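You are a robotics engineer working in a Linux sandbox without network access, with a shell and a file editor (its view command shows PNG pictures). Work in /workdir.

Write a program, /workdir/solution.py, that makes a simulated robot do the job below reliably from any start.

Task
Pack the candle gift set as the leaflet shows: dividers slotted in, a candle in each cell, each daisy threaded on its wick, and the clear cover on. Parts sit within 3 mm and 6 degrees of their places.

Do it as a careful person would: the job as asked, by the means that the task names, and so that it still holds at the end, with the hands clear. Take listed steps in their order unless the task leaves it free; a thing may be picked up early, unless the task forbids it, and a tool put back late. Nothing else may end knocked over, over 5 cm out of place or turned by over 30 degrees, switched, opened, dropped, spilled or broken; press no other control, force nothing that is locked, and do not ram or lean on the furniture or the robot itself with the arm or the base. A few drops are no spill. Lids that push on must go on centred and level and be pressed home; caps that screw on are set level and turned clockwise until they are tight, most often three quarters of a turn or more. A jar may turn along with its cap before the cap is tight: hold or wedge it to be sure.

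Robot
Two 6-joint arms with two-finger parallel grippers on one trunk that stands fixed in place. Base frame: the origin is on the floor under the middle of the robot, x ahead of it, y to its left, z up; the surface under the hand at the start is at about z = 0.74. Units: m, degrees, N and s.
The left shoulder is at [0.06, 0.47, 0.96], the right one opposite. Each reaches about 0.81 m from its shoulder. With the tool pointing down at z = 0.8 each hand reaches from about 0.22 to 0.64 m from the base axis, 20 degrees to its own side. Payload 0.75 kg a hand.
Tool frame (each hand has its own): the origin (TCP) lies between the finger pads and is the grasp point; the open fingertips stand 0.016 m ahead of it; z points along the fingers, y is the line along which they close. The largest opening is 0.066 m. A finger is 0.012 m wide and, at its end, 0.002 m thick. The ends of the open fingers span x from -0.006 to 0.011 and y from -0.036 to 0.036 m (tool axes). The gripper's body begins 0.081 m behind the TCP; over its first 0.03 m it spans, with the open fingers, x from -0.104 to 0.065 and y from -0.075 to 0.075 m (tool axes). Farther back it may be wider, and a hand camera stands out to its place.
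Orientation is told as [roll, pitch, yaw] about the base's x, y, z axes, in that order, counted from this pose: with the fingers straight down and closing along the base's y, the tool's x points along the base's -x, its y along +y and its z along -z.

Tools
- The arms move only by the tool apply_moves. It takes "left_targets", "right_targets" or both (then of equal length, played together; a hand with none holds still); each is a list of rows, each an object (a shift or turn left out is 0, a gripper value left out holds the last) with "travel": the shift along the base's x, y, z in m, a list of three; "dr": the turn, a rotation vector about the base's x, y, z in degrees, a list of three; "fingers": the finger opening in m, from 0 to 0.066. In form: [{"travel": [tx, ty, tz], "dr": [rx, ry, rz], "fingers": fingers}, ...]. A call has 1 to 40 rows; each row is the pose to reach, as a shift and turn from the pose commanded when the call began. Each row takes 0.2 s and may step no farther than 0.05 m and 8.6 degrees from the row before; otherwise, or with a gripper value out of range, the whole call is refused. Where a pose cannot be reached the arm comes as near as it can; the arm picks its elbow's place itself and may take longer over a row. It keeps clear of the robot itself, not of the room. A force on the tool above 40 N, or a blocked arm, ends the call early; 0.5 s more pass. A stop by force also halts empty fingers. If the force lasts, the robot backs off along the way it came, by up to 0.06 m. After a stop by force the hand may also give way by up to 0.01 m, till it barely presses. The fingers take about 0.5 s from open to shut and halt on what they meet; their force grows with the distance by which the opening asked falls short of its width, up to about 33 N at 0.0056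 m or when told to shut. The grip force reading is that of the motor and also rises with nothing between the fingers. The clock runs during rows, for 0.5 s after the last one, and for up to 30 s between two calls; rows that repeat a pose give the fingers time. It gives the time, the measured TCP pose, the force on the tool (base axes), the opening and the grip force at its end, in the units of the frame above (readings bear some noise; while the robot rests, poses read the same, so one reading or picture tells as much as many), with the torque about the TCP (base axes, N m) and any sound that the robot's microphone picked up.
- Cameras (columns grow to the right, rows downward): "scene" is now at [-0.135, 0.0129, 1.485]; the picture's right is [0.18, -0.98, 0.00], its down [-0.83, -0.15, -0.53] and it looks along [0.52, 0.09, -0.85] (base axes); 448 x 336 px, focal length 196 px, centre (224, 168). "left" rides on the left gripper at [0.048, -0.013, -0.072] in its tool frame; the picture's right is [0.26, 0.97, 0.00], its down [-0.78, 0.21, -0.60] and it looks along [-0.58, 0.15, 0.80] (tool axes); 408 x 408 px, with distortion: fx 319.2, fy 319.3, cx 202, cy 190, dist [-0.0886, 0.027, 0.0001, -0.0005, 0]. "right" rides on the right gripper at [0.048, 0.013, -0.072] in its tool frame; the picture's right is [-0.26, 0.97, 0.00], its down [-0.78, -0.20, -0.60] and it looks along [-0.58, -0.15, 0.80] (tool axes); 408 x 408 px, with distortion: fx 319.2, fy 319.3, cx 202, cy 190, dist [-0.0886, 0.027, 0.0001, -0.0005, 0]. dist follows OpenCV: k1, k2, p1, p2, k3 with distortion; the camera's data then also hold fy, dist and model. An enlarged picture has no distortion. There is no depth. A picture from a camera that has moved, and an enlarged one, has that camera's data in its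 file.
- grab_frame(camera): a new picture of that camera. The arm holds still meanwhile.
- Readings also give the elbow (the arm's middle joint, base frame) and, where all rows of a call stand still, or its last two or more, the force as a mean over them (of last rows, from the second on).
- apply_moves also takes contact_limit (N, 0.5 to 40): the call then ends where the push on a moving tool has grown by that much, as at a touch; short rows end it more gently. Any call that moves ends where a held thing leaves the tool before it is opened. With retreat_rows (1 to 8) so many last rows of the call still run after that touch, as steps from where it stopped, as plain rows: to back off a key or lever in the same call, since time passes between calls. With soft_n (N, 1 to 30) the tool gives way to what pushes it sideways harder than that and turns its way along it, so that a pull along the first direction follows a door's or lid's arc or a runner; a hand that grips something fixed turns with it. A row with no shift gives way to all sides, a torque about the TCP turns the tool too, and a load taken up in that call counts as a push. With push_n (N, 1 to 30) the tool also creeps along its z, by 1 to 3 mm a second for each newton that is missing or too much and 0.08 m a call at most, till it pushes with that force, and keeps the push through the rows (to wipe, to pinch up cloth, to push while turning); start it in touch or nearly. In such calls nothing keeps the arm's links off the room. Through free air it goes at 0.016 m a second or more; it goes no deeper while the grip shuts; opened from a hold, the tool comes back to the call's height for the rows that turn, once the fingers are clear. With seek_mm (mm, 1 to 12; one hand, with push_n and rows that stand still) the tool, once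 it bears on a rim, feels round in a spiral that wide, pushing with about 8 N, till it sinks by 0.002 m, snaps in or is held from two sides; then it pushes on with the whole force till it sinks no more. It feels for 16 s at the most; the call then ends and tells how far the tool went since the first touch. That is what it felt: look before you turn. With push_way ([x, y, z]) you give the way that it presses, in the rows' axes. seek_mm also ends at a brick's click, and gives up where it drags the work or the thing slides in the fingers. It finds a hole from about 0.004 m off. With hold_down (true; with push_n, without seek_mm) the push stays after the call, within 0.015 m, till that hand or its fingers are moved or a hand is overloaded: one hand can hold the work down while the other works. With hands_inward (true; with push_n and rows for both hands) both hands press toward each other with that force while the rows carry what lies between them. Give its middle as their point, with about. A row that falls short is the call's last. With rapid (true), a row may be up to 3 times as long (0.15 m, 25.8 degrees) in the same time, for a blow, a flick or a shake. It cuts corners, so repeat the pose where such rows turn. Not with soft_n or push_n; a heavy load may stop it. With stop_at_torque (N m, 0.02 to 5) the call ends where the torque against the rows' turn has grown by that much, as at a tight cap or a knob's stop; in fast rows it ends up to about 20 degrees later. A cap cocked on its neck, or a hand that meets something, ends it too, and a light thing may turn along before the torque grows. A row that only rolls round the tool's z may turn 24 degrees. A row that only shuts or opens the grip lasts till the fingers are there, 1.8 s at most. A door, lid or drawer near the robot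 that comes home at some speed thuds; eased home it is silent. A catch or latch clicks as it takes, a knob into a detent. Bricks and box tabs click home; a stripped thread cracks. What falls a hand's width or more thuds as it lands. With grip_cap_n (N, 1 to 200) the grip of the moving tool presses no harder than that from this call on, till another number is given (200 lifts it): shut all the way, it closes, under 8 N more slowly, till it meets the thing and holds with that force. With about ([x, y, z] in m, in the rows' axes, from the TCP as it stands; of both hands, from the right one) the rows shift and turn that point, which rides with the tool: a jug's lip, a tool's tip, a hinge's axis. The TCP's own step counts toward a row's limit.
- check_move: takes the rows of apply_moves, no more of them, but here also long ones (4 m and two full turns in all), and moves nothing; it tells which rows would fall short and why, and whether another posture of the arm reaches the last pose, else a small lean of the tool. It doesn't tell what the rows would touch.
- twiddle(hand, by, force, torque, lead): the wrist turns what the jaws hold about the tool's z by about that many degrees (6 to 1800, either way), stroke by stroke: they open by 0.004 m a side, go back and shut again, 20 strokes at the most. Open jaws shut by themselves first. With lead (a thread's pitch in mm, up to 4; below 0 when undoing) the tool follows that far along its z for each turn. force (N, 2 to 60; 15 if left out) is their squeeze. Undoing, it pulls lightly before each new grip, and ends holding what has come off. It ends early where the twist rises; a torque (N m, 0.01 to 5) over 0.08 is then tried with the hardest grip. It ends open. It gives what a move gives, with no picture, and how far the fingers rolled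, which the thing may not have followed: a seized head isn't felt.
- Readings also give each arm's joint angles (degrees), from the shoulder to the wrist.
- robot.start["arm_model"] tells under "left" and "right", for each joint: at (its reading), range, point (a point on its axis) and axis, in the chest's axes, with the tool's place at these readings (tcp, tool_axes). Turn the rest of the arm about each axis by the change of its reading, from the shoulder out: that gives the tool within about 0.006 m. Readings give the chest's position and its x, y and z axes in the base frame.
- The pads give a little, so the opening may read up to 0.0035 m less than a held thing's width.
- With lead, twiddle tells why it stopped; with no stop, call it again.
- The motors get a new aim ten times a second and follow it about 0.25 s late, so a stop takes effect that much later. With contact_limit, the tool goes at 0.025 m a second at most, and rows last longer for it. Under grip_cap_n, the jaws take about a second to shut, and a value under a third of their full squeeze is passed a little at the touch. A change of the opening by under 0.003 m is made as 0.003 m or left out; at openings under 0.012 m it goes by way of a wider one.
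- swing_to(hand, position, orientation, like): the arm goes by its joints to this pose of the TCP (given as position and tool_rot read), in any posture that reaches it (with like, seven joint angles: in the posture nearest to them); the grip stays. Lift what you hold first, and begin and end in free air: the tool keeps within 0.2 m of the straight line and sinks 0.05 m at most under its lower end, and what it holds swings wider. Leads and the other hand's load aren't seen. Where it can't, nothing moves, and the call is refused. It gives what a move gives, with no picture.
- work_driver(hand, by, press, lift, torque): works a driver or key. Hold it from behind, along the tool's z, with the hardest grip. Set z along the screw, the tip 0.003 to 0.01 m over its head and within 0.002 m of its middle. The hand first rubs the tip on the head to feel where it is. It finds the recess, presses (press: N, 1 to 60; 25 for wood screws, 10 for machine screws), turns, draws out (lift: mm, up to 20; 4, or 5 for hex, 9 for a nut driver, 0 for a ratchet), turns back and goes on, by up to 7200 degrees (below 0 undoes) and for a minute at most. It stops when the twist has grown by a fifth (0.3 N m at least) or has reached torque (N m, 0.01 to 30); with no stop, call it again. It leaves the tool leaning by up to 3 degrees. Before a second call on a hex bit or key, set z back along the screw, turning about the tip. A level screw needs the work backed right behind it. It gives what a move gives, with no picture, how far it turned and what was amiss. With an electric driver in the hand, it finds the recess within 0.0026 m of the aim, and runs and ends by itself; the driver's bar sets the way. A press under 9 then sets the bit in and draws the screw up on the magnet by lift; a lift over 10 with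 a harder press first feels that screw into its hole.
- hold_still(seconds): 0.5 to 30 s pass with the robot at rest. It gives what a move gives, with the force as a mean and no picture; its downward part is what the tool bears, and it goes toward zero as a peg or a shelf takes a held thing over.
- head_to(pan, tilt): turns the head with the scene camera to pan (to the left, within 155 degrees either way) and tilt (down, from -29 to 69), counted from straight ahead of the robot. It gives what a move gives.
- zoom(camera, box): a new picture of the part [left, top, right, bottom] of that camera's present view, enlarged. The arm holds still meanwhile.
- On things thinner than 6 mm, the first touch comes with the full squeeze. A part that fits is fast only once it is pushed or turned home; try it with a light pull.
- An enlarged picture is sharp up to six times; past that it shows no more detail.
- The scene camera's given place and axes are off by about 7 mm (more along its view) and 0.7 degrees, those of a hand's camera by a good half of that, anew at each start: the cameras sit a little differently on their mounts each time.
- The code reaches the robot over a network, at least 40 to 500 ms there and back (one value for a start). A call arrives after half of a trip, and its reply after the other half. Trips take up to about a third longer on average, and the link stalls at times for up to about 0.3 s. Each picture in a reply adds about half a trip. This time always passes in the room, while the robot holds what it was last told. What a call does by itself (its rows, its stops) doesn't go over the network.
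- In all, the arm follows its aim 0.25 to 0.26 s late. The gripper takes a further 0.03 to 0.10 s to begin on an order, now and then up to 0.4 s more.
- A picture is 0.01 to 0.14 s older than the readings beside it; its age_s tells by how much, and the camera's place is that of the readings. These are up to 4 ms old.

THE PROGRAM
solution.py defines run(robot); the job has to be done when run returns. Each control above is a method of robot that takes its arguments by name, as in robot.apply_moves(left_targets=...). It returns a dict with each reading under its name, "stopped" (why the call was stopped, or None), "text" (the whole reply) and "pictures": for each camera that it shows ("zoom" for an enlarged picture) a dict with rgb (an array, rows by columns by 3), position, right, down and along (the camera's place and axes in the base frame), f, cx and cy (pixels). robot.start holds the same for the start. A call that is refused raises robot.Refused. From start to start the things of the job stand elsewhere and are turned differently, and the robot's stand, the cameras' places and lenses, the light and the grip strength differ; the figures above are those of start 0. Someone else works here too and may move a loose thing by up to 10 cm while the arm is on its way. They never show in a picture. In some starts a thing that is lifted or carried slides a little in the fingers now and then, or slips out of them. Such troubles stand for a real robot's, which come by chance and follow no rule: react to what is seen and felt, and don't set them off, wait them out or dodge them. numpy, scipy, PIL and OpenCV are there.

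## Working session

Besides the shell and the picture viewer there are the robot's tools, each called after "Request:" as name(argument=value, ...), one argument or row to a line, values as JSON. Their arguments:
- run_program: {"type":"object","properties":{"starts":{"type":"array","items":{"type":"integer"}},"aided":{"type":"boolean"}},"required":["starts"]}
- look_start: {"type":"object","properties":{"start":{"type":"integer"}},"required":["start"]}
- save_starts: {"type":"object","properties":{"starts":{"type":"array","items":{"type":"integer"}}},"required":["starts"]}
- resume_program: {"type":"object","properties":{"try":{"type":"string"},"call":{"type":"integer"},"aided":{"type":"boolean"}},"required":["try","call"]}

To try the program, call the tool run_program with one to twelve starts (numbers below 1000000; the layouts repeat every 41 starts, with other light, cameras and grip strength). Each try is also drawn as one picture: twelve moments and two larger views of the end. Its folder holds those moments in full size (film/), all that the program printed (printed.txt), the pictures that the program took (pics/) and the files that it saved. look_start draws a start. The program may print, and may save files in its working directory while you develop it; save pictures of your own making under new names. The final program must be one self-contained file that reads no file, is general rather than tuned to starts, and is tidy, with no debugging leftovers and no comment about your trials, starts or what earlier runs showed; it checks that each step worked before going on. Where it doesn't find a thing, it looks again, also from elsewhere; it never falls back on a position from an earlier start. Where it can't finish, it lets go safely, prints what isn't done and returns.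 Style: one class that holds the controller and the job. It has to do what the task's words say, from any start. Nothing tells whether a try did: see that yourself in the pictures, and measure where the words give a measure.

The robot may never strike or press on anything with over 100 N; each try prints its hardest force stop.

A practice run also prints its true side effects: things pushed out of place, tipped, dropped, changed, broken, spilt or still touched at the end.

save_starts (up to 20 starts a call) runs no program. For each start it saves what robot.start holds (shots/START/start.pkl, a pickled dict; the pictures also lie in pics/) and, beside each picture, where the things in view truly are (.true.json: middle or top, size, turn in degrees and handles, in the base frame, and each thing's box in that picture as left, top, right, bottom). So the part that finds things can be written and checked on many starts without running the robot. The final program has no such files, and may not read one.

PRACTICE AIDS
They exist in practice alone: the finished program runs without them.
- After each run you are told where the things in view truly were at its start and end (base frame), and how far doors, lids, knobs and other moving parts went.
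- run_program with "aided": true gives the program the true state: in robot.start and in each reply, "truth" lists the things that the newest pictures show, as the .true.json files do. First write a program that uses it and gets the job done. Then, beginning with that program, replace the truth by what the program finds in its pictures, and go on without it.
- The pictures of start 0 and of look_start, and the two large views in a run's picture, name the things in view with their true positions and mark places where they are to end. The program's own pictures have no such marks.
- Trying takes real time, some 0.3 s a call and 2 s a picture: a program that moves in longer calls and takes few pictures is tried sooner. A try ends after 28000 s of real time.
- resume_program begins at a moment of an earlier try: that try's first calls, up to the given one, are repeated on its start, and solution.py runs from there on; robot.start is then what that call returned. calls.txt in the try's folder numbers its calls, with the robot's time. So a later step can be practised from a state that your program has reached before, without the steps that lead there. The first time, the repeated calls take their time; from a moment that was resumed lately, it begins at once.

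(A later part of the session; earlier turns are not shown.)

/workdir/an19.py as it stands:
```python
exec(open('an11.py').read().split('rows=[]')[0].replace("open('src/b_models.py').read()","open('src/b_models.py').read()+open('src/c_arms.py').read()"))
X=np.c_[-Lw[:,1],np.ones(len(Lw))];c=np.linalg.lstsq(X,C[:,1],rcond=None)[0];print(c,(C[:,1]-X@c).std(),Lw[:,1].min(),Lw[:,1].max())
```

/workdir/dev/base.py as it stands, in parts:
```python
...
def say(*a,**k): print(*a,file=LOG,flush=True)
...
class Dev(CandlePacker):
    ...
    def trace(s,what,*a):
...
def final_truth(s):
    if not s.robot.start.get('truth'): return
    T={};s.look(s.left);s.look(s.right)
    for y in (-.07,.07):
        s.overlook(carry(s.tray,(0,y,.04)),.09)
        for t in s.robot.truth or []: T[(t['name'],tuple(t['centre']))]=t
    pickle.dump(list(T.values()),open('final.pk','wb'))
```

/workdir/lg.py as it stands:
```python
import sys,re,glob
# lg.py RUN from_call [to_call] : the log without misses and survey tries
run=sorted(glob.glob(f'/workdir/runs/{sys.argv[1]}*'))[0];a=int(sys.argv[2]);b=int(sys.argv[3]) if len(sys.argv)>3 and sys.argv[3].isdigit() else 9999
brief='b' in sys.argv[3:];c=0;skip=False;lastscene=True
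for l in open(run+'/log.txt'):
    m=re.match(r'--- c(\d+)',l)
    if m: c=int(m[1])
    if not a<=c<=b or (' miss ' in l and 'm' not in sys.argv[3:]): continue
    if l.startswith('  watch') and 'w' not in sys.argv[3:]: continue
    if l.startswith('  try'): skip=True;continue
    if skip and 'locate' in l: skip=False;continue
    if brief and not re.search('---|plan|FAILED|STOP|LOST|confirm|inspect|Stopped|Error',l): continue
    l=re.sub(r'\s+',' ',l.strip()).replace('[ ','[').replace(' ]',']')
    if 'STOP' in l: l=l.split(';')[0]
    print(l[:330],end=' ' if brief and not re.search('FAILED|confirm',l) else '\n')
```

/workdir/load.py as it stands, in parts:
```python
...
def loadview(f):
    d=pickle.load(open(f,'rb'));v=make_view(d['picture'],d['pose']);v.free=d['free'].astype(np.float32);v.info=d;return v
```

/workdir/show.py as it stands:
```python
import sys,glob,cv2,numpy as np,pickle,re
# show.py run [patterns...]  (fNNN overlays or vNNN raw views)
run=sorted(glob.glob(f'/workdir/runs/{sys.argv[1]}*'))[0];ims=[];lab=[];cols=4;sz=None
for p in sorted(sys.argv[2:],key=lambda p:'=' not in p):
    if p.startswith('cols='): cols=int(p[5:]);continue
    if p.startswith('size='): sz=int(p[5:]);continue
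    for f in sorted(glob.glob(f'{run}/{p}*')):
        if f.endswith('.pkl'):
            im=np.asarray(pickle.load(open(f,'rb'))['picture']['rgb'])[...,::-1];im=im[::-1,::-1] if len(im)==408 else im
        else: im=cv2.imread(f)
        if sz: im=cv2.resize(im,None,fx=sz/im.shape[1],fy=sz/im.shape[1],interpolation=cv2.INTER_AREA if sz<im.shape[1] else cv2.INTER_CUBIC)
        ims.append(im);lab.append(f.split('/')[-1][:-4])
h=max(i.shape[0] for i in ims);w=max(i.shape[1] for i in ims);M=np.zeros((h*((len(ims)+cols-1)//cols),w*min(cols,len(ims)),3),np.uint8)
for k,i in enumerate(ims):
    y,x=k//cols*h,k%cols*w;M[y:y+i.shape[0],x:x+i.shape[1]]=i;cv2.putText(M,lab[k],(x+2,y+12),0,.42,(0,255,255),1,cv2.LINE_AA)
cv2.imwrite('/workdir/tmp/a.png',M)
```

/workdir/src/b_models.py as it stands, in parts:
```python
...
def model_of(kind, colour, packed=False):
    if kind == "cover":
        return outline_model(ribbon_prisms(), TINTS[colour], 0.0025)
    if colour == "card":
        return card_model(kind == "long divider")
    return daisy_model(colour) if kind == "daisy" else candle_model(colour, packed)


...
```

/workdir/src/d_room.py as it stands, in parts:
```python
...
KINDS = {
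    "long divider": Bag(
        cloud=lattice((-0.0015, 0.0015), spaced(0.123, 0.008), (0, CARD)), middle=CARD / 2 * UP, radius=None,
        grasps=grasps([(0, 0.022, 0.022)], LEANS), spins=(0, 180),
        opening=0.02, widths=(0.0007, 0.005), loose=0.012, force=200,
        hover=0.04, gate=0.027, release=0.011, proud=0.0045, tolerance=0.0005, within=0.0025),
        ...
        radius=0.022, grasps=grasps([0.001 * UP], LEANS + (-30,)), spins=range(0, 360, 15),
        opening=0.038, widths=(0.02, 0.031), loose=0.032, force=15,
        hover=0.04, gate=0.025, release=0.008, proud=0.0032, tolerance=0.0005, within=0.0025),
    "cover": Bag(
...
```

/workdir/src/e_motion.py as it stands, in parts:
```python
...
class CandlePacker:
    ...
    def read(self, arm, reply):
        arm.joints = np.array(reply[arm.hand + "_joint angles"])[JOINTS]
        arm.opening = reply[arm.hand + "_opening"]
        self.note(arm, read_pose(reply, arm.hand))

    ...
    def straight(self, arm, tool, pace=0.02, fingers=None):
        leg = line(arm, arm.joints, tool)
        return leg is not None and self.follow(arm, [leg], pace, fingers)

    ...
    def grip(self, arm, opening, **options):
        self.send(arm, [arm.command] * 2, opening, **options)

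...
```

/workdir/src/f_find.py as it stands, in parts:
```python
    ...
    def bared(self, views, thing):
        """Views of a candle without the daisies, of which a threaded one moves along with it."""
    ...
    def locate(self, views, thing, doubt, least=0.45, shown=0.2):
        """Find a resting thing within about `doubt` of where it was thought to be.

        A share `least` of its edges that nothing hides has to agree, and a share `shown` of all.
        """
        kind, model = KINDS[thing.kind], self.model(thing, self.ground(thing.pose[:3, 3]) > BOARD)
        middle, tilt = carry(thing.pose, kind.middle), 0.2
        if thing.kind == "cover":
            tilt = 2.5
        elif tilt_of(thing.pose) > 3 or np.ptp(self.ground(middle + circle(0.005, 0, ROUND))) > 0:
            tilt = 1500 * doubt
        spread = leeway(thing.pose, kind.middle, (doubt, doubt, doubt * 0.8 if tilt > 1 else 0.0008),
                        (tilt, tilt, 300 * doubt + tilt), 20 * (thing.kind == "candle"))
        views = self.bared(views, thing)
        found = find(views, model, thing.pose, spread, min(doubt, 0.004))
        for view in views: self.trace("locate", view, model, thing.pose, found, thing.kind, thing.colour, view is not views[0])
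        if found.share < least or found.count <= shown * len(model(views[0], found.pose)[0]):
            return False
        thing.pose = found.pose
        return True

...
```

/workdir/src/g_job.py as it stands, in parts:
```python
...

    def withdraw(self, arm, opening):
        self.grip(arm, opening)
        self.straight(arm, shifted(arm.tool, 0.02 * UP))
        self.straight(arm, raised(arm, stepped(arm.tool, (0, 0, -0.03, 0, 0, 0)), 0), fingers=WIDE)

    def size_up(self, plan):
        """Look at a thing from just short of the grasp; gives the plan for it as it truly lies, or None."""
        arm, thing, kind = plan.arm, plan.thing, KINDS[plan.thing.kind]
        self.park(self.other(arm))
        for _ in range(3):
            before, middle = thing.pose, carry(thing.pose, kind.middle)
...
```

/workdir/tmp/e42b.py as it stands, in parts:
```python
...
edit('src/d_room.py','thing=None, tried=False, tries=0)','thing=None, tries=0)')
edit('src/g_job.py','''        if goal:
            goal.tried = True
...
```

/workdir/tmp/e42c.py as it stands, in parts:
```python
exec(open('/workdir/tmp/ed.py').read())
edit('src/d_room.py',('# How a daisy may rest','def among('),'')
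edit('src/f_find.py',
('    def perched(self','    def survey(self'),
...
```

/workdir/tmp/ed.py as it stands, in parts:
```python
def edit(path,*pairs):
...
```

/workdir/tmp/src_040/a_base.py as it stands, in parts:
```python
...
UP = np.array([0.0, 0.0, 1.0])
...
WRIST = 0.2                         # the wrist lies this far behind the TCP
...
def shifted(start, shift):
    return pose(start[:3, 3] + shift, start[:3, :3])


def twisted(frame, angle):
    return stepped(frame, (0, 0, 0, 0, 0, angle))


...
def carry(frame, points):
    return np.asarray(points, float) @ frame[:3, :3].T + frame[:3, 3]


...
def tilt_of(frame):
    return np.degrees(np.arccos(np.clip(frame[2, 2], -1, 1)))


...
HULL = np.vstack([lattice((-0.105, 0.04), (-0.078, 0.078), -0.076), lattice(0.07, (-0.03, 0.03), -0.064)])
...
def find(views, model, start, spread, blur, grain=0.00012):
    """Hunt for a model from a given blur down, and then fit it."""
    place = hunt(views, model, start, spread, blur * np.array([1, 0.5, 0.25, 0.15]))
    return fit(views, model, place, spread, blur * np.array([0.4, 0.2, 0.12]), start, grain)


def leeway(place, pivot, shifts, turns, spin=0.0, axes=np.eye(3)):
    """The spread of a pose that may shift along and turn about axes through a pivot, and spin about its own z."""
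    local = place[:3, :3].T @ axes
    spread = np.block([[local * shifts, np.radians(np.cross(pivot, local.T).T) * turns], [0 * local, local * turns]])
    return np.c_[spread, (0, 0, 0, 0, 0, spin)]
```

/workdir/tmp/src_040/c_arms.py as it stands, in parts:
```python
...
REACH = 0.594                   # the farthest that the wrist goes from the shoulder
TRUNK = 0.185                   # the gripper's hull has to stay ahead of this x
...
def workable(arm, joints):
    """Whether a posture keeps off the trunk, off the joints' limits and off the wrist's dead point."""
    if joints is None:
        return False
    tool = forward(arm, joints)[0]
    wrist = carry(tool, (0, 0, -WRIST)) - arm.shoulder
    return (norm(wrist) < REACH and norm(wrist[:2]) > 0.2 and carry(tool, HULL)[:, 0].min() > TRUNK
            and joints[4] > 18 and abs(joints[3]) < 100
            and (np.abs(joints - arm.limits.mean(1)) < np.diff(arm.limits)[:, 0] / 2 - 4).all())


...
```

```bash
cd /workdir; python3 lg.py 042_start4 413 413 | cut -c1-200 | head -40; echo; python3 lg.py 042_start4 316 316 | cut -c1-200 | head -12; echo; python3 lg.py 042_start60 321 321 | cut -c1-200 | head; python3 lg.py 042_start60 469 519 | cut -c1-200 | head -40; grep -n "surveyed" runs/042_start60/log.txt | cut -c1-330 | head -3
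```

```text
--- c413 t672
plan daisy orange right direct [-2. -298. -1.] 0
v202 locate 0.96 93 [-1.53 0.02 0.45] [0.01 -0.04 -0.]
c416 t689 right at grasp [-0.7 0.69 0.69] [-0.2 0.17 0.04] lean 35 open 37.9 0.0 [-4.7, -3.2, 5.3]
c417 t690 right gripped [1.56 1.38 1.01] [-0.11 -0.22 0.05] lean 35 open 26.0 13.8 [-2.5, -2.0, 4.2]
c418 t692 right lifted [0.92 -0.28 -2.17] [-0.57 0.1 -0.1] lean 35 open 26.0 12.7 [4.1, 3.2, -3.8]
c419 t695 right hover [0.65 -1.49 -0.58] [-0.12 -0.22 -0.1] lean 35 open 26.0 13.8 [-6.5, -7.8, 0.3]
v203 held 0.63 62 [0.38 0.86 0.89] [1.86 -1.07 0.01]
v203 tray 0.72 313 [-0.32 -0.23 0.24] [0.04 0.03 -0.01]
v203 locate 0.92 85 [1.26 -0.52 0.45] [-0.07 0.04 -0.32]
c422 t701 right gate [0.02 -0.13 -1.8] [-0.49 0.39 0.16] lean 33 open 26.0 13.4 [-3.6, -3.6, 0.6]
v204 held 0.79 77 [0.5 0.72 -0.45] [0.9 -0.53 0.]
lined [-0.1 -0.2 -3.7 0.2 -0.4 0.1]
c424 t703 right sunk [1.06 1.12 12.27] [-0. 0. 0.] lean 33 open 26.0 13.7 [-0.9, 0.7, 2.3]
seated [1.5 0. 12.3 0.2 -0.6 0.]
v205 tray 0.92 735 [0.28 0.24 -0.41] [-0.07 -0.03 0.02]
c432 t719 right hover [-1.07 -0.78 -0.22] [-0.34 0.3 -0.08] lean 32 open 26.0 13.4 [-3.7, -3.7, 1.7]
v209 held 0.77 75 [-0.11 -0.01 0.08] [0.2 -0.86 0.]
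c434 t722 right gate [-1.29 -0.45 -0.89] [-0.29 -0.02 0.19] lean 31 open 26.0 13.6 [0.5, 1.5, 1.6]
v210 held 0.76 74 [0.02 0.02 0.05] [0.1 -0.42 0.]
lined [-1.4 -0.8 -1.2 -0.1 -0.5 0.3]
c436 t725 right sunk [-2.08 -1.57 1.21] [0. 0. -0.] lean 31 open 26.0 13.6 [-2.6, -2.2, 7.4]
seated [-2.1 -1.6 1.2 -0.1 -0.3 0.]
FAILED daisy orange 0
v211 tray 0.93 743 [0.05 -0.01 -0.5] [-0.06 -0.02 -0.01]
surveyed t734 da.te(-216, -18) da.pi(-207, 271) da.te(-194, -132) da.pi(-36, -184) da.or(-35, 202) da.or(-6, -300) co.ri(3, 369) lack 0 0 0
survey cpu 6

--- c316 t521
plan candle ivory right relay [-62. -366. 0.] 0
v159 locate 0.10 17 [12.23 21.75 0.18] [-0.01 0.01 21.23]
v160 locate 0.07 13 [15.2 20.52 -0.03] [-0.04 0.02 28.81]
FAILED candle ivory 0
v161 tray 0.94 876 [0.7 0.11 -0.55] [-0.08 -0.01 -0.13]
surveyed t535 da.te(-216, -18) da.pi(-207, 271) da.te(-194, -132) ca.li(-131, -339) da.pi(-37, -184) da.or(-35, 202) da.or(-2, -298) co.ri(3, 369) ca.li(33, -93) ca.iv(21, -341) lack 0 0 0
survey cpu 8

--- c321 t590
plan candle ivory right relay [109. -283. 3.] 54
v144 locate 0.39 67 [7.22 -3.07 0.1] [-32.94 -6.11 -26.62]
v145 locate 0.29 42 [11.65 -13.68 -6.06] [-36.75 0.52 -20.02]
FAILED candle ivory 0
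v146 tray 0.85 843 [0.46 -0.34 -0.61] [-0.11 -0. -0.07]
surveyed t605 da.te(-212, -73) ca.li(-207, -201) da.or(-195, -150) da.pi(-191, 174) da.pi(-180, -296) da.or(-116, 215) co.ri(-77, 348) da.te(10, 225) ca.li(34, -94) ca.iv(108, -283)T54 lack 0 0 0
survey cpu 6
--- c469 t823
plan candle ivory right relay [108. -283. 4.] 54
v227 locate 0.58 87 [7.65 -2.86 -7.69] [-0.79 -6.95 1.06]
c474 t835 right at grasp [-0.82 -0.37 -2.86] [-0.09 0.22 -0.13] lean 29 open 60.1 0.0 [0.7, 0.5, 1.4]
c475 t837 right gripped [-0.81 -0.08 -3.04] [-0.18 0.21 -0.08] lean 29 open 41.1 25.1 [-4.0, -1.6, 2.7]
c476 t839 right lifted [-1.02 -1.15 -7.9] [-0.32 0.38 -0.4] lean 29 open 41.1 24.9 [2.7, 1.3, -4.4]
c477 t844 right hover [-0.93 1.52 -2.51] [-0.3 0.4 0.03] lean 75 open 41.1 25.2 [-0.3, -6.3, 1.7]
v228 held 0.74 17 [-1.92 -0.71 1.1] [0.02 -0.02 0.76]
SHORT call 479 ["right hand out of reach, approached as far as the arm can: row 2 (row 2: the arm would meet the robot's body; short by 0.01 m and 0.0 degrees)"]
c481 t849 right hover [-0.77 -0.03 -4.83] [0.05 0.15 0.39] lean 75 open 41.1 24.5 [0.6, 8.6, -6.9]
v229 held 0.78 18 [-0.21 -0.48 0.43] [0. -0.08 -2.11]
SHORT call 483 ["right hand out of reach, approached as far as the arm can: row 2 (row 2: the arm would meet the robot's body; short by 0.011 m and 0.0 degrees)"]
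v230 tray 0.85 776 [0.43 -0.09 -0.62] [-0.1 -0. -0.12]
c491 t868 right hover [1.11 -0.33 -1.96] [-0.6 0.05 -0.14] lean 75 open 41.1 24.9 [-1.4, -6.0, 2.4]
v234 held 0.86 19 [-0.36 -0.22 -0.54] [0.03 -0.03 -0.72]
SHORT call 493 ["right hand out of reach, approached as far as the arm can: row 2 (row 2: the arm would meet the robot's body; short by 0.01 m and 0.0 degrees)"]
c495 t872 right hover [-0.32 -1.16 -3.6] [0.01 0.02 -0.39] lean 75 open 41.1 24.6 [0.8, 8.9, -6.3]
v235 held 0.82 18 [-0.26 -0.03 -0.16] [0.01 -0.02 -0.08]
SHORT call 497 ["right hand out of reach, approached as far as the arm can: row 2 (row 2: the arm would meet the robot's body; short by 0.01 m and 0.0 degrees)"]
c499 t881 right hover [-0.61 0.52 -1.1] [-0.03 0.45 0.21] lean 43 open 41.1 24.6 [1.0, 0.8, 1.1]
v236 held 0.45 50 [1.53 1.71 -0.59] [1.07 -0.49 0.27]
c501 t885 right gate [-0.83 1.27 -1.16] [0.21 0.59 -0.] lean 42 open 41.1 25.0 [-8.9, -1.4, 3.3]
v237 heldw 0.54 61 [1.73 1.95 -0.95] [0.93 -1.91 -1.76]
lined [3.4 0.8 -1.1 0.2 -2.5 -0.3]
c502 t885 right sunk [0.27 3.21 1.24] [-0. 0. 0.] lean 42 open 41.1 None None
seated [2.1 2.6 1. 0.3 -2.5 0.]
FAILED candle ivory 3
v238 tray 0.85 776 [-0.02 -0.08 -0.71] [-0.11 0. -0.]
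surveyed t895 da.te(-211, -73) da.or(-194, -150) da.pi(-190, 174) da.pi(-179, -296) da.or(-115, 215) co.ri(-77, 349) da.te(11, 225) ca.iv(118, -286)T41 lack 0 0 0
survey cpu 7
--- c519 t895
plan candle ivory right relay [118. -286. -4.] 42
v250 locate 0.64 89 [-6.62 2.38 1.71] [3.49 6.92 -0.42]
c522 t914 right at grasp [0.52 0.21 -1.12] [-0.08 -0.27 -0.1] lean 32 open 60.1 0.1 [-12.8, -4.0, 2.1]
c523 t916 right gripped [1.46 2.01 -3.04] [0.64 -0.01 -0.58] lean 32 open 41.1 25.1 [11.8, 3.2, 2.7]
c524 t917 right lifted [4.45 2.93 -2.17] [0.76 -0.7 -0.66] lean 32 open 41.1 24.9 [16.2, 4.0, -3.2]
c525 t923 right hover [-0.2 -0.27 -1.29] [-0.17 0.34 -0.24] lean 60 open 41.1 25.3 [-0.6, -3.7, 1.4]
v251 held 0.64 39 [-1.07 -0.42 0.13] [-0.66 1.73 0.47]
c527 t926 right gate [0.53 0.6 -0.98] [-0.1 0.08 -0.04] lean 62 open 41.1 25.0 [-1.8, -6.7, 3.3]
v252 heldw 0.66 45 [5.53 3.66 1.01] [0.44 1.56 -0.33]
6: surveyed t86 sh.ca(-148, -155) sh.ca(-148, 0) sh.ca(-148, 155) lo.ca(-107, 0) co.ri(-77, 348) ca.iv(-107, -366) ca.iv(-40, -187) ca.li(-207, -201) ca.iv(24, -365) ca.li(25, -257) ca.iv(98, -393) ca.iv(-79, -304) da.pi(-180, -296) da.pi(-191, 174) da.te(-212, -73) da.te(10, 225) da.or(-195, -150) da.or(-116, 215) ca.iv(111, -2
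134: surveyed t287 da.te(-212, -73) ca.li(-207, -201) da.or(-195, -150) da.pi(-191, 174) da.pi(-180, -296) da.or(-116, 215) ca.iv(-107, -366) ca.iv(-79, -304) co.ri(-77, 348) ca.iv(-40, -187) da.te(10, 225) ca.iv(24, -365) ca.li(25, -257) ca.iv(98, -393) ca.iv(110, -283)T52 lack 0 0 0
161: surveyed t334 da.te(-212, -73) ca.li(-207, -201) da.or(-195, -150) da.pi(-191, 174) da.pi(-180, -296) da.or(-116, 215) ca.iv(-107, -366) ca.iv(-79, -304) co.ri(-77, 348) ca.iv(-40, -187) da.te(10, 225) ca.iv(25, -365) ca.li(34, -95) ca.iv(98, -393) ca.iv(109, -283)T53 lack 0 0 0
```

```bash
cd /workdir; grep -l SPOILED runs/*/log.txt; for f in $(grep -l SPOILED runs/*/log.txt); do grep -B1 -A2 SPOILED $f | grep -E "lined|seated" | tr '\n' ' '; echo; done; echo; cat runs/04[02]_*/log.txt | awk '/plan /{k=$2} /seated/{if(k=="daisy")print}' | sed 's/\[/ /' | awk '{print $4}' | sort -n | tail -12 | tr '\n' ' '
```

```text
10.2 10.2 10.2 10.3 11.4 12.1 12.2 12.3 15. 15.8 16.6 16.9 
```

```bash
cd /workdir; ls runs | sed 's/_start.*//' | uniq -c | tail -12; ls dev; for f in runs/04[012]_*/log.txt; do awk -v f=$f '/plan /{k=$2} /lined/{l=$0} /sunk/{s=$0} /seated/{if(k=="daisy"){x=$0; gsub(/[\[\]]/," ",x); split(x,a," "); if(a[4]>10.5){print f, l, s, $0; n=6}}} n>0&&/confirm|FAILED|seated/{print "     >",$0; n-=3}' $f; done | cut -c1-260
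```

```text
      4 031
      4 032
      1 033
      1 034
      1 035
      1 036
      1 037
      1 038
      8 039
     12 040
      1 041
     12 042
base.py
div.py
full.py
go_on.py
reset.py
t19.py
t20.py
t22.py
t24.py
t25.py
t26.py
t28.py
t34.py
t36.py
t41.py
t42.py
runs/040_start14/log.txt   lined [ 0.8 -0.9 -1.8 -0.5  0.   0.1]   c431 t644 left sunk [ 2.87 -0.64 12.06] [ 0.  0. -0.] lean 26 open 25.7 12.4 [-2.1, 1.6, 6.3]   seated [ 2.1 -2.  12.1 -0.5 -0.4 -0. ]
     >   seated [ 2.1 -2.  12.1 -0.5 -0.4 -0. ]
     >   confirm 6.3 [-3.   5.5 -0.8  0.  -0.  -0. ]
runs/040_start16/log.txt   lined [ 0.4  0.3 -0.4 -0.  -0.3 -0. ]   c426 t648 left sunk [ 3.69 -2.58 16.89] [ 0.  0. -0.] lean 27 open 25.9 14.3 [-0.4, 0.7, 7.7]   seated [ 3.5  2.9 16.9  0.6 -1.1 -0. ]
     >   seated [ 3.5  2.9 16.9  0.6 -1.1 -0. ]
runs/040_start16/log.txt   lined [ 0.1  0.  -2.1  0.  -0.1 -0.1]   c433 t658 left sunk [ 2.88 -2.23 16.55] [ 0. -0. -0.] lean 27 open 25.9 14.3 [0.8, -0.3, 7.1]   seated [ 3.3  1.5 16.6  0.4 -0.9 -0. ]
     >   seated [ 3.3  1.5 16.6  0.4 -0.9 -0. ]
runs/040_start16/log.txt   lined [-0.1 -0.4 -1.3 -0.1 -0.3  0.1]   c444 t677 left sunk [ 2.26 -2.81 15.79] [ 0.  0. -0.] lean 26 open 25.9 14.0 [2.5, -4.0, 8.5]   seated [ 3.5  0.6 15.8  0.3 -1.2 -0. ]
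     >   seated [ 3.5  0.6 15.8  0.3 -1.2 -0. ]
runs/040_start16/log.txt   lined [ 0.1 -0.1 -1.7  0.  -0.2  0. ]   c450 t685 left sunk [ 2.34 -2.2  15.02] [-0. -0. -0.] lean 25 open 25.9 14.0 [0.7, -1.1, 5.7]   seated [ 3.   1.  15.   0.3 -1.  -0. ]
     >   seated [ 3.   1.  15.   0.3 -1.  -0. ]
     >   seated [-0.9  1.9  0.1  0.5  0.3 -0. ]
runs/040_start6/log.txt   lined [ 0.   0.2 -2.6  0.9  0.1  0.1]   c526 t797 left sunk [ 1.15 -0.31 11.42] [0. 0. 0.] lean 1 open 25.8 16.4 [0.3, -0.8, 2.0]   seated [ 0.6 -1.  11.4  0.6 -0.   0. ]
     >   seated [ 0.6 -1.  11.4  0.6 -0.   0. ]
     >   confirm 0.9 [ 0.5 -0.7 -0.2 -0.   0.   0. ]
runs/042_start4/log.txt   lined [-0.1 -0.2 -3.7  0.2 -0.4  0.1]   c424 t703 right sunk [ 1.06  1.12 12.27] [-0.  0.  0.] lean 33 open 26.0 13.7 [-0.9, 0.7, 2.3]   seated [ 1.5  0.  12.3  0.2 -0.6  0. ]
     >   seated [ 1.5  0.  12.3  0.2 -0.6  0. ]
     >   seated [-2.1 -1.6  1.2 -0.1 -0.3  0. ]
runs/042_start42/log.txt   lined [ 0.5 -0.3  0.4  0.8  0.5  0.1]   c475 t877 left sunk [-0.02 -0.28 12.23] [-0.  0. -0.] lean 6 open 25.7 12.7 [9.5, -8.5, -0.6]   seated [-0.1 -0.3 12.2  0.4  0.3  0. ]
     >   seated [-0.1 -0.3 12.2  0.4  0.3  0. ]
     >   seated [0.3 0.2 8.7 1.3 0.4 0. ]
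```

```bash
cd /workdir; python3 show.py 042_start60 'f*_v144_*' 'f*_v145_*' 'f*_v227_*' 'f*_v228_*' 'f*_v250_*' 'f*_v251_*' cols=3 size=408; python3 - <<'E'
import pickle,glob
for n in (144,227,250):
    d=pickle.load(open(glob.glob(f'/workdir/runs/042_start60/v{n}_*.pkl')[0],'rb'))
    print(n,d['board'][:3,3],[(t['centre'],t['tilt']) for t in d['truth'] if 'candle' in t['name'] and t['tilt']>10])
E
```

```text
144 [0.52149972 0.0815577  0.749     ] [([0.651, -0.205, 0.773], 46)]
227 [0.52149972 0.0815577  0.749     ] [([0.651, -0.205, 0.773], 46)]
250 [0.52149972 0.0815577  0.749     ] [([0.65, -0.205, 0.772], 49)]
```

View /workdir/tmp/a.png

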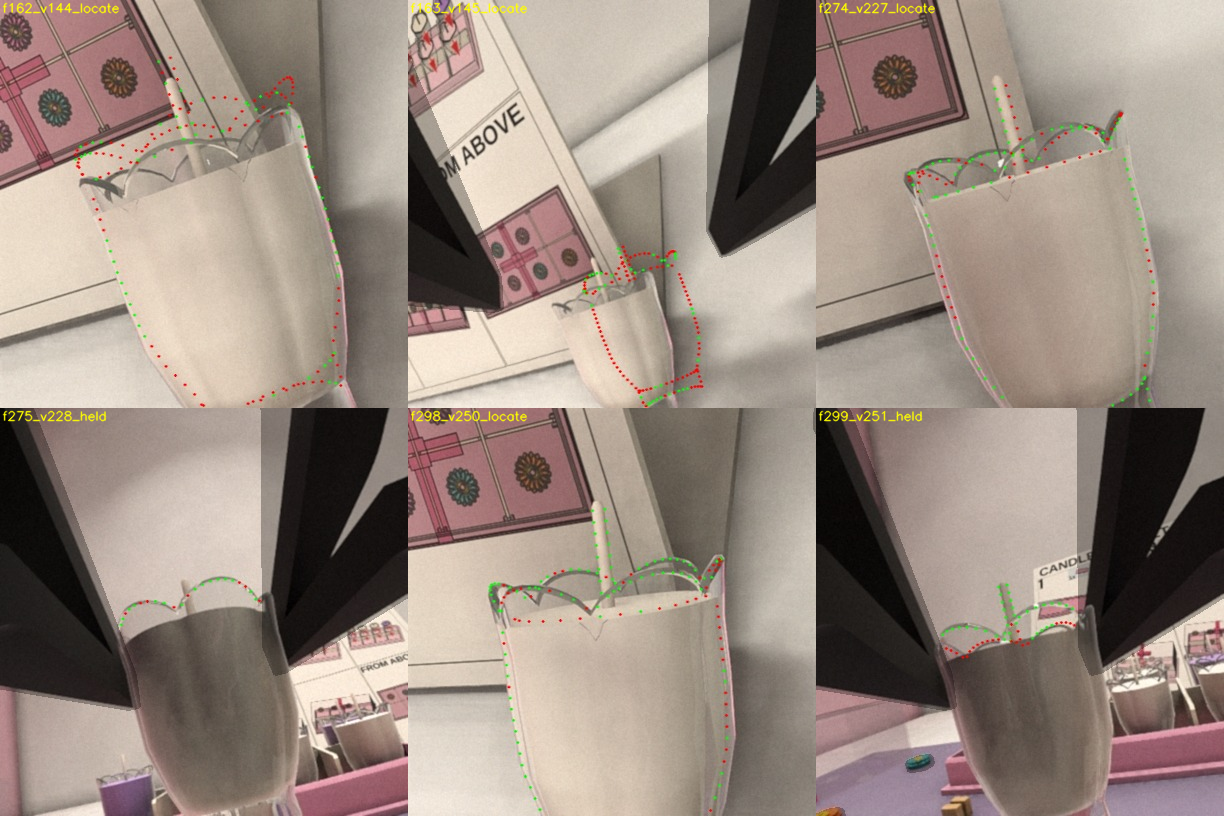

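```bash
cd /workdir; for r in runs/039_* runs/040_* runs/042_*; do n=$(basename $r); python3 lg.py $n 0 b 2>/dev/null | tr '\n' ' ' | sed 's/--- /\n/g' | grep -E "plan candle.*\] ([3-9][0-9]|1[0-9]{2}) " | sed "s/^/$n /" | cut -c1-170; done
```

```text
039_start15 c318 t563 plan candle ivory right relay [58. -412. 2.] 78 
039_start19 c379 t579 plan candle ivory right relay [109. -283. 3.] 51 
039_start19 c392 t606 plan candle ivory right relay [-60. -254. 12.] 80 
039_start3 c261 t484 plan candle ivory right relay [-86. -419. 5.] 83 
039_start3 c294 t551 plan candle ivory right relay [93. -413. 4.] 81 
039_start8 c386 t680 plan candle ivory right relay [104. -361. 7.] 83 
039_start8 c401 t716 plan candle ivory right relay [-176. -252. 13.] 79 
040_start0 c377 t760 plan candle ivory left relay [-74. -91. 14.] 83 
040_start0 c390 t793 plan candle ivory left direct [31. 314. 16.] 80 STOP call 395 stopped in row 4 (left hand): the held thing left the tool c396 t805 left LOST [0. 0. 0
040_start0 c410 t828 plan candle ivory left relay [16. 332. 12.] 80 
040_start0 c423 t862 plan candle ivory left direct [33. 314. 13.] 79 confirm 2.0 [0.5 -1.9 -0.6 -0. -0. -0.] inspect candle ivory 3.9 inspect candle lilac 2.9 
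040_start11 c351 t586 plan candle ivory right relay [116. -393. 4.] 79 
040_start11 c366 t620 plan candle ivory right direct [-48. -266. 13.] 78 confirm 2.3 [0.4 2.3 -0.6 -0.1 0.1 -0.] FAILED candle ivory 1 
040_start13 c330 t602 plan candle ivory right relay [-96. -419. -5.] 70 
040_start14 c370 t543 plan candle ivory right direct [-28. -405. 1.] 78 confirm 0.2 [0.1 -0. -0.3 0.2 -0. 0.] 
040_start17 c335 t583 plan candle ivory right relay [107. -340. 5.] 83 
040_start17 c350 t616 plan candle ivory right relay [-26. -302. 13.] 80 STOP call 355 stopped in row 4 (right hand): the held thing left the tool c356 t630 right LOST [0.
040_start17 c396 t699 plan candle ivory right relay [-13. -326. 11.] 79 
040_start17 c455 t803 plan candle ivory right relay [-0. -413. 4.] 83 
040_start17 c645 t1073 plan candle ivory left relay [21. 96. 18.] 81 FAILED candle ivory 1 
040_start17 c667 t1112 plan candle ivory left relay [21. 93. 18.] 82 FAILED candle ivory 2 
040_start17 c689 t1135 plan candle ivory left relay [23. 94. 17.] 78 FAILED candle ivory 3 
040_start17 c711 t1156 plan candle ivory left relay [23. 94. 16.] 77 FAILED candle ivory 4 inspect candle ivory inf 
040_start17 c736 t1190 plan candle ivory left relay [23. 94. 16.] 76 FAILED candle ivory 5 inspect candle ivory inf 
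040_start6 c404 t607 plan candle ivory right relay [105. -399. 6.] 82 
040_start9 c419 t663 plan candle ivory right relay [66. -413. 4.] 80 
042_start14 c363 t541 plan candle ivory right relay [-28. -405. 1.] 79 
042_start14 c573 t798 plan candle ivory left relay [-48. 208. 11.] 80 FAILED candle ivory 1 
042_start14 c606 t851 plan candle ivory left relay [-49. 209. 13.] 81 FAILED candle ivory 2 
042_start14 c639 t896 plan candle ivory left relay [-48. 211. 6.] 71 FAILED candle ivory 3 
042_start17 c361 t628 plan candle lilac right relay [-28. -361. 13.] 80 
042_start17 c392 t687 plan candle ivory right relay [107. -340. 6.] 83 
042_start17 c407 t722 plan candle ivory right direct [-14. -314. 14.] 80 confirm 2.9 [-0.1 2.9 -0.1 0.2 -0. 0.] FAILED candle ivory 1 
042_start17 c454 t803 plan candle ivory right direct [2. -414. 2.] 81 confirm 1.8 [0.3 -1.7 0. 0.2 0. -0.] 
042_start44 c436 t817 plan candle ivory right direct [-85. -420. 4.] 83 confirm 0.6 [-0.5 -0.4 -0.2 0.2 -0.1 -0.] 
042_start44 c452 t855 plan candle ivory right relay [93. -413. 5.] 83 
042_start49 c430 t646 plan candle ivory right relay [104. -362. 7.] 85 
042_start49 c447 t683 plan candle ivory right relay [-144. -241. 14.] 80 
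042_start56 c388 t647 plan candle ivory right relay [57. -412. 3.] 78 
042_start60 c321 t590 plan candle ivory right relay [109. -283. 3.] 54 FAILED candle ivory 0 
042_start60 c387 t699 plan candle ivory right relay [108. -283. 4.] 54 FAILED candle ivory 1 
042_start60 c435 t762 plan candle ivory right relay [108. -283. 4.] 54 FAILED candle ivory 2 
042_start60 c469 t823 plan candle ivory right relay [108. -283. 4.] 54 FAILED candle ivory 3 
042_start60 c519 t895 plan candle ivory right relay [118. -286. -4.] 42 
042_start9 c316 t520 plan candle ivory right relay [66. -414. 4.] 80 
```

```bash
cd /workdir; cat > an36.py <<'E'
exec(open('load.py').read())
S=[]
for run in sorted(glob.glob('runs/039_*')+glob.glob('runs/04[02]_*')):
    for f in sorted(glob.glob(run+'/g*_locate.pkl')):
        g=pickle.load(open(f,'rb'))
        if g['more'][0]=='candle' and tilt_of(g['start'])>30:
            vf=glob.glob(f"{run}/v{g['view']}_*.pkl")[0]
            if 'scene' in vf: continue
            d=pickle.load(open(vf,'rb'))
            if norm(d['pose'][:3,3]-g['start'][:3,3])>.22 or d['picture']['f']<340: continue
            T=[t for t in d['truth'] if 'candle' in t['name'] and norm(np.array(t['centre'])-carry(g['start'],.034*UP))<.035 and t['tilt']>30]
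            if T: S.append(dict(run=run,f=f,vf=vf,g=g,truth=T[0]))
pickle.dump(S,open('tmp/S36.pk','wb'))
for s in S: print(s['run'][5:],s['g']['view'],'%.2f'%s['g']['share'],round(tilt_of(s['g']['start'])),round(tilt_of(s['g']['found'])),s['truth']['tilt'],(carry(s['g']['found']-s['g']['start'],.034*UP)*1e3).round(1))
E
python3 an36.py
```

```text
039_start15 141 0.73 78 80 80 [1.2 0.7 1.4]
039_start19 163 0.58 51 46 46 [ 4.5 -0.2 -3.7]
039_start19 166 0.62 80 80 80 [-2.7  2.2 -0.3]
039_start3 113 0.70 83 80 80 [ 1.5 -0.3  1.3]
039_start3 120 0.66 81 80 80 [ 1.9 -0.2  2. ]
039_start8 157 0.67 83 82 80 [1.8 0.5 0.8]
039_start8 160 0.61 79 80 80 [-0.1 -0.9 -0. ]
040_start0 147 0.67 83 86 83 [-1.5 -0.5  1. ]
040_start0 150 0.57 80 79 80 [-0.1 -0.8 -2.4]
040_start0 162 0.63 80 80 80 [-4.1 -0.7 -0.9]
040_start0 165 0.58 79 80 80 [-0.1 -0.1 -1.4]
040_start11 143 0.71 79 80 80 [ 0.2 -1.2 -1.7]
040_start11 146 0.61 78 78 80 [-0.5  0.8 -4.8]
040_start13 146 0.60 70 80 80 [-2.9  5.4  3.1]
040_start13 147 0.60 80 80 80 [-0.4  0.2  0.9]
040_start14 167 0.69 78 80 80 [-3.7  1.8  2. ]
040_start17 170 0.77 83 82 80 [-0.7 -0.5 -0.9]
040_start17 173 0.69 80 80 80 [-2.2  3.  -0.5]
040_start17 190 0.73 79 80 80 [-3.1  1.3  0.8]
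040_start17 210 0.67 83 81 80 [-3.5  0.2  0.6]
040_start6 174 0.57 82 80 80 [ 0.4 -1.4 -1.1]
040_start9 189 0.66 80 80 80 [-0.3 -0.6 -0.3]
042_start14 168 0.71 79 80 80 [-3.8  1.5  1.2]
042_start17 192 0.68 80 80 80 [ 0.4  0.1 -1.1]
042_start17 199 0.76 83 81 80 [-0.5 -0.4 -1. ]
042_start17 202 0.66 80 80 80 [-1.4  0.2 -1.4]
042_start17 223 0.67 81 80 80 [-3.8  0.5  2. ]
042_start44 196 0.70 83 80 80 [ 1.1 -0.3  2.8]
042_start44 200 0.67 83 80 80 [1.7 0.3 1.1]
042_start49 187 0.77 85 82 80 [2.9 0.1 0.3]
042_start49 190 0.58 80 79 80 [ 0.1 -0.1 -2.5]
042_start56 171 0.70 78 80 80 [ 1.6  0.2 -0.4]
042_start60 144 0.39 54 46 46 [ 4.3 -2.6  3.6]
042_start60 178 0.36 54 42 46 [ 2.2 -1.5 -1.2]
042_start60 208 0.39 54 53 46 [ 3.9 -2.7  2.5]
042_start60 227 0.58 54 47 46 [ 5.  -2.1 -4.5]
042_start60 250 0.64 42 49 49 [-3.7  0.8 -1.3]
042_start9 135 0.65 80 80 80 [-0.6 -0.3  0.1]
```

```bash
cd /workdir; cat > an37.py <<'E'
exec(open('load.py').read())
S=pickle.load(open('tmp/S36.pk','rb'));rng=np.random.default_rng(1)
S=[s for s in S if s['truth']['tilt']<60]+[s for s in S if s['truth']['tilt']>60][::4]
model=model_of('candle','ivory');mid=.045*UP
def one(v,start,doubt=.005,tw=0,blur=.004):
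    tilt=1500*doubt;start=twisted(start,tw)
    return find([v],model,start,leeway(start,mid,(doubt,doubt,doubt*.8),(tilt,tilt,300*doubt+tilt),20),blur)
for s in S:
    v=loadview(s['vf']);g=s['g'];t=time.time();out=[]
    for k in range(4):
        st=g['start'] if k==0 else twisted(shifted(g['start'],rng.normal(0,.002,3)),rng.uniform(0,60))
        F=[one(v,st,tw=tw) for tw in (0,20,40)];b=max(F,key=lambda f:f.share);again=one(v,b.pose,.003,0,.003)
        out.append('%s>%.2f'%(' '.join('%.2f'%f.share for f in F),again.share))
    print(s['run'][5:],g['view'],' | '.join(out),'%.1fs'%((time.time()-t)/16))
E
python3 an37.py
```

```text
039_start19 163 0.58 0.62 0.48>0.69 | 0.58 0.58 0.57>0.60 | 0.57 0.48 0.67>0.64 | 0.52 0.70 0.56>0.65 0.2s
042_start60 144 0.39 0.66 0.48>0.66 | 0.67 0.69 0.67>0.70 | 0.64 0.52 0.41>0.76 | 0.34 0.66 0.56>0.69 0.2s
042_start60 178 0.36 0.51 0.59>0.71 | 0.64 0.51 0.55>0.76 | 0.53 0.55 0.58>0.43 | 0.40 0.42 0.69>0.73 0.2s
042_start60 208 0.39 0.71 0.39>0.60 | 0.46 0.40 0.70>0.71 | 0.28 0.64 0.51>0.74 | 0.70 0.71 0.46>0.72 0.2s
042_start60 227 0.58 0.57 0.58>0.67 | 0.62 0.57 0.61>0.62 | 0.64 0.63 0.65>0.65 | 0.60 0.60 0.63>0.66 0.2s
042_start60 250 0.64 0.48 0.74>0.73 | 0.62 0.51 0.56>0.65 | 0.65 0.69 0.54>0.72 | 0.70 0.64 0.55>0.72 0.2s
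039_start15 141 0.73 0.67 0.68>0.73 | 0.70 0.63 0.68>0.72 | 0.44 0.70 0.74>0.73 | 0.68 0.74 0.61>0.73 0.3s
039_start8 157 0.67 0.63 0.64>0.65 | 0.63 0.62 0.67>0.69 | 0.64 0.59 0.62>0.65 | 0.66 0.65 0.62>0.68 0.2s
040_start0 162 0.63 0.53 0.69>0.64 | 0.59 0.69 0.67>0.62 | 0.65 0.69 0.65>0.66 | 0.69 0.60 0.62>0.63 0.2s
040_start13 146 0.60 0.57 0.45>0.61 | 0.55 0.26 0.60>0.62 | 0.59 0.61 0.60>0.59 | 0.57 0.60 0.61>0.63 0.3s
040_start17 173 0.69 0.69 0.69>0.68 | 0.69 0.52 0.71>0.71 | 0.50 0.52 0.67>0.67 | 0.69 0.67 0.64>0.67 0.3s
040_start9 189 0.66 0.62 0.61>0.63 | 0.65 0.66 0.65>0.62 | 0.62 0.63 0.64>0.66 | 0.56 0.63 0.62>0.61 0.3s
042_start17 202 0.66 0.56 0.61>0.49 | 0.51 0.54 0.59>0.65 | 0.49 0.61 0.63>0.66 | 0.61 0.56 0.57>0.65 0.2s
042_start49 187 0.77 0.72 0.73>0.78 | 0.68 0.72 0.77>0.77 | 0.66 0.73 0.76>0.73 | 0.74 0.74 0.78>0.74 0.2s
```

```bash
cd /workdir; grep -h "SHORT" runs/039_*/log.txt runs/04*/log.txt | cut -c1-200 | sed 's/call [0-9]*//' | sort | uniq -c | sort -rn | head; python3 - <<'E'
exec(open('/workdir/load.py').read())
R=[]
for f in glob.glob('runs/04[02]_*/v*_right.pkl')+glob.glob('runs/04[02]_*/v*_left.pkl'):
    d=pickle.load(open(f,'rb'));t=d['tool'];w=carry(t,(0,0,-WRIST));h=carry(t,HULL);m=carry(t,(0,0,-.27))
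    R.append((w[0],w[1],w[2],h[:,0].min(),180-tilt_of(t),f))
R.sort()
seen=set()
for r in R:
    k=(round(r[0],2),round(r[1],2))
    if k in seen or abs(r[1])>.35: continue
    seen.add(k);print(np.array(r[:5])*(1e3,1e3,1e3,1e3,1),r[5])
    if len(seen)>14: break
E
```

```text
      3    SHORT  ["right hand out of reach, approached as far as the arm can: row 2 (row 2: the arm would meet the robot's body; short by 0.01 m and 0.0 degrees)"]
      1    SHORT  ['right hand out of reach, approached as far as the arm can: row 4 (row 4: joint 5 at its end (1 is at the shoulder); short by 0.016 m and 0.0 degrees)']
      1    SHORT  ['right hand out of reach, approached as far as the arm can: row 2 (row 2: joint 5 at its end (1 is at the shoulder); short by 0.012 m and 0.0 degrees)']
      1    SHORT  ["right hand out of reach, approached as far as the arm can: row 2 (row 2: the arm would meet the robot's body; short by 0.011 m and 0.0 degrees)"]
[127.98  16.02 895.31 213.01  74.35] runs/042_start60/v228_right.pkl
[132.61   8.48 892.45 214.79  74.61] runs/042_start60/v235_right.pkl
[158.27 -27.63 892.82 199.78  63.18] runs/042_start60/v253_right.pkl
[167.97 -25.2  894.93 207.39  62.19] runs/042_start60/v252_right.pkl
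[170.66 -24.64 945.86 207.16  60.32] runs/042_start60/v251_right.pkl
[ 181.99 -115.16  991.92  193.61   44.69] runs/042_start9/v136_right.pkl
[ 182.17 -114.52  986.22  194.78   44.95] runs/040_start9/v190_right.pkl
[184.43 -91.26 951.66 198.17  44.81] runs/040_start17/v212_right.pkl
[185.63 -93.85 988.03 197.93  44.65] runs/040_start17/v191_right.pkl
[ 186.88   59.33 1005.38  178.73   35.13] runs/040_start17/v193_left.pkl
[ 190.02 -137.62  951.58  201.79   44.72] runs/040_start13/v149_right.pkl
[194.59 126.25 999.08 169.73  18.53] runs/042_start48/v188_left.pkl
[ 197.89  234.42 1077.99  174.71   20.05] runs/040_start16/v005_left.pkl
[ 199.15  265.33 1084.5   179.38   19.82] runs/042_start49/v005_left.pkl
[ 199.95  282.74 1073.36  178.44   19.69] runs/040_start12/v005_left.pkl
```

```bash
cd /workdir; cp -r src tmp/src_042; python3 - <<'E'
exec(open('/workdir/tmp/ed.py').read())
edit('src/c_arms.py','''    wrist = carry(tool, (0, 0, -WRIST)) - arm.shoulder
    return (norm(wrist) < REACH and norm(wrist[:2]) > 0.2 and carry(tool, HULL)[:, 0].min() > TRUNK
            and joints[4] > 18 and abs(joints[3]) < 100
''','''    wrist = carry(tool, (0, 0, -WRIST))
    return (norm(wrist - arm.shoulder) < REACH and norm((wrist - arm.shoulder)[:2]) > 0.2 and norm(wrist[:2]) > 0.155
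            and carry(tool, HULL)[:, 0].min() > TRUNK and joints[4] > 18 and abs(joints[3]) < 100
''')
edit('src/d_room.py','loose=0.032, force=15','loose=0.03, force=15','release=0.008, proud=0.0032','release=0.0095, proud=0.003')
edit('src/f_find.py',('''        spread = leeway(thing.pose, kind.middle, (doubt, doubt, doubt * 0.8''','''        for view in views: self.trace("locate"'''),
'''        views, fits = self.bared(views, thing), []
        for spin in (0, 20, 40) if tilt_of(thing.pose) > 30 and doubt > 0.004 else (0,):
            start = twisted(thing.pose, spin)
            spread = leeway(start, kind.middle, (doubt, doubt, doubt * 0.8 if tilt > 1 else 0.0008),
                            (tilt, tilt, 300 * doubt + tilt), 20 * (thing.kind == "candle"))
            fits.append(find(views, model, start, spread, min(doubt, 0.004)))
        found = max(fits, key=lambda each: each.share)
''')
edit('src/g_job.py','''    def withdraw(self, arm, opening):
        self.grip(arm, opening)
''','''    def withdraw(self, arm, opening):
        """Let go and rise. Fingers that cannot open are caught in something: they give way, and try again higher up."""
        for _ in range(3):
            self.grip(arm, opening)
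            self.trace("opened", arm, arm.tool)
            if arm.opening > opening - 0.001:
                break
            self.grip(arm, max(arm.opening - 0.003, 0))
            self.straight(arm, shifted(arm.tool, 0.007 * UP))
''')
E
cat > dev/t43.py <<'E'
class Dev2(Dev):
    """every second daisy is let go much too low"""
    k=0
    def deliver(s,arm,end,goal=None):
        if arm.held.kind=='daisy' and goal:
            s.k+=1;KINDS['daisy'].release=(.0095,.005,.0095,.003,.0095,.001)[s.k%6];say('  release',KINDS['daisy'].release)
        return super().deliver(arm,end,goal)
def run(robot):
    s=Dev2(robot);t=time.process_time()
    try: s.run()
    except Exception:
        import traceback;say(traceback.format_exc());print(traceback.format_exc()[-600:])
    say('END t%.0f'%s.robot.t);print('t%.0f cpu %.0f'%(s.robot.t,time.process_time()-t),'tries',[g.tries for g in s.goals]);final_truth(s)
E
python3 build.py dev/base.py dev/t43.py
```

```text
1765 lines
```

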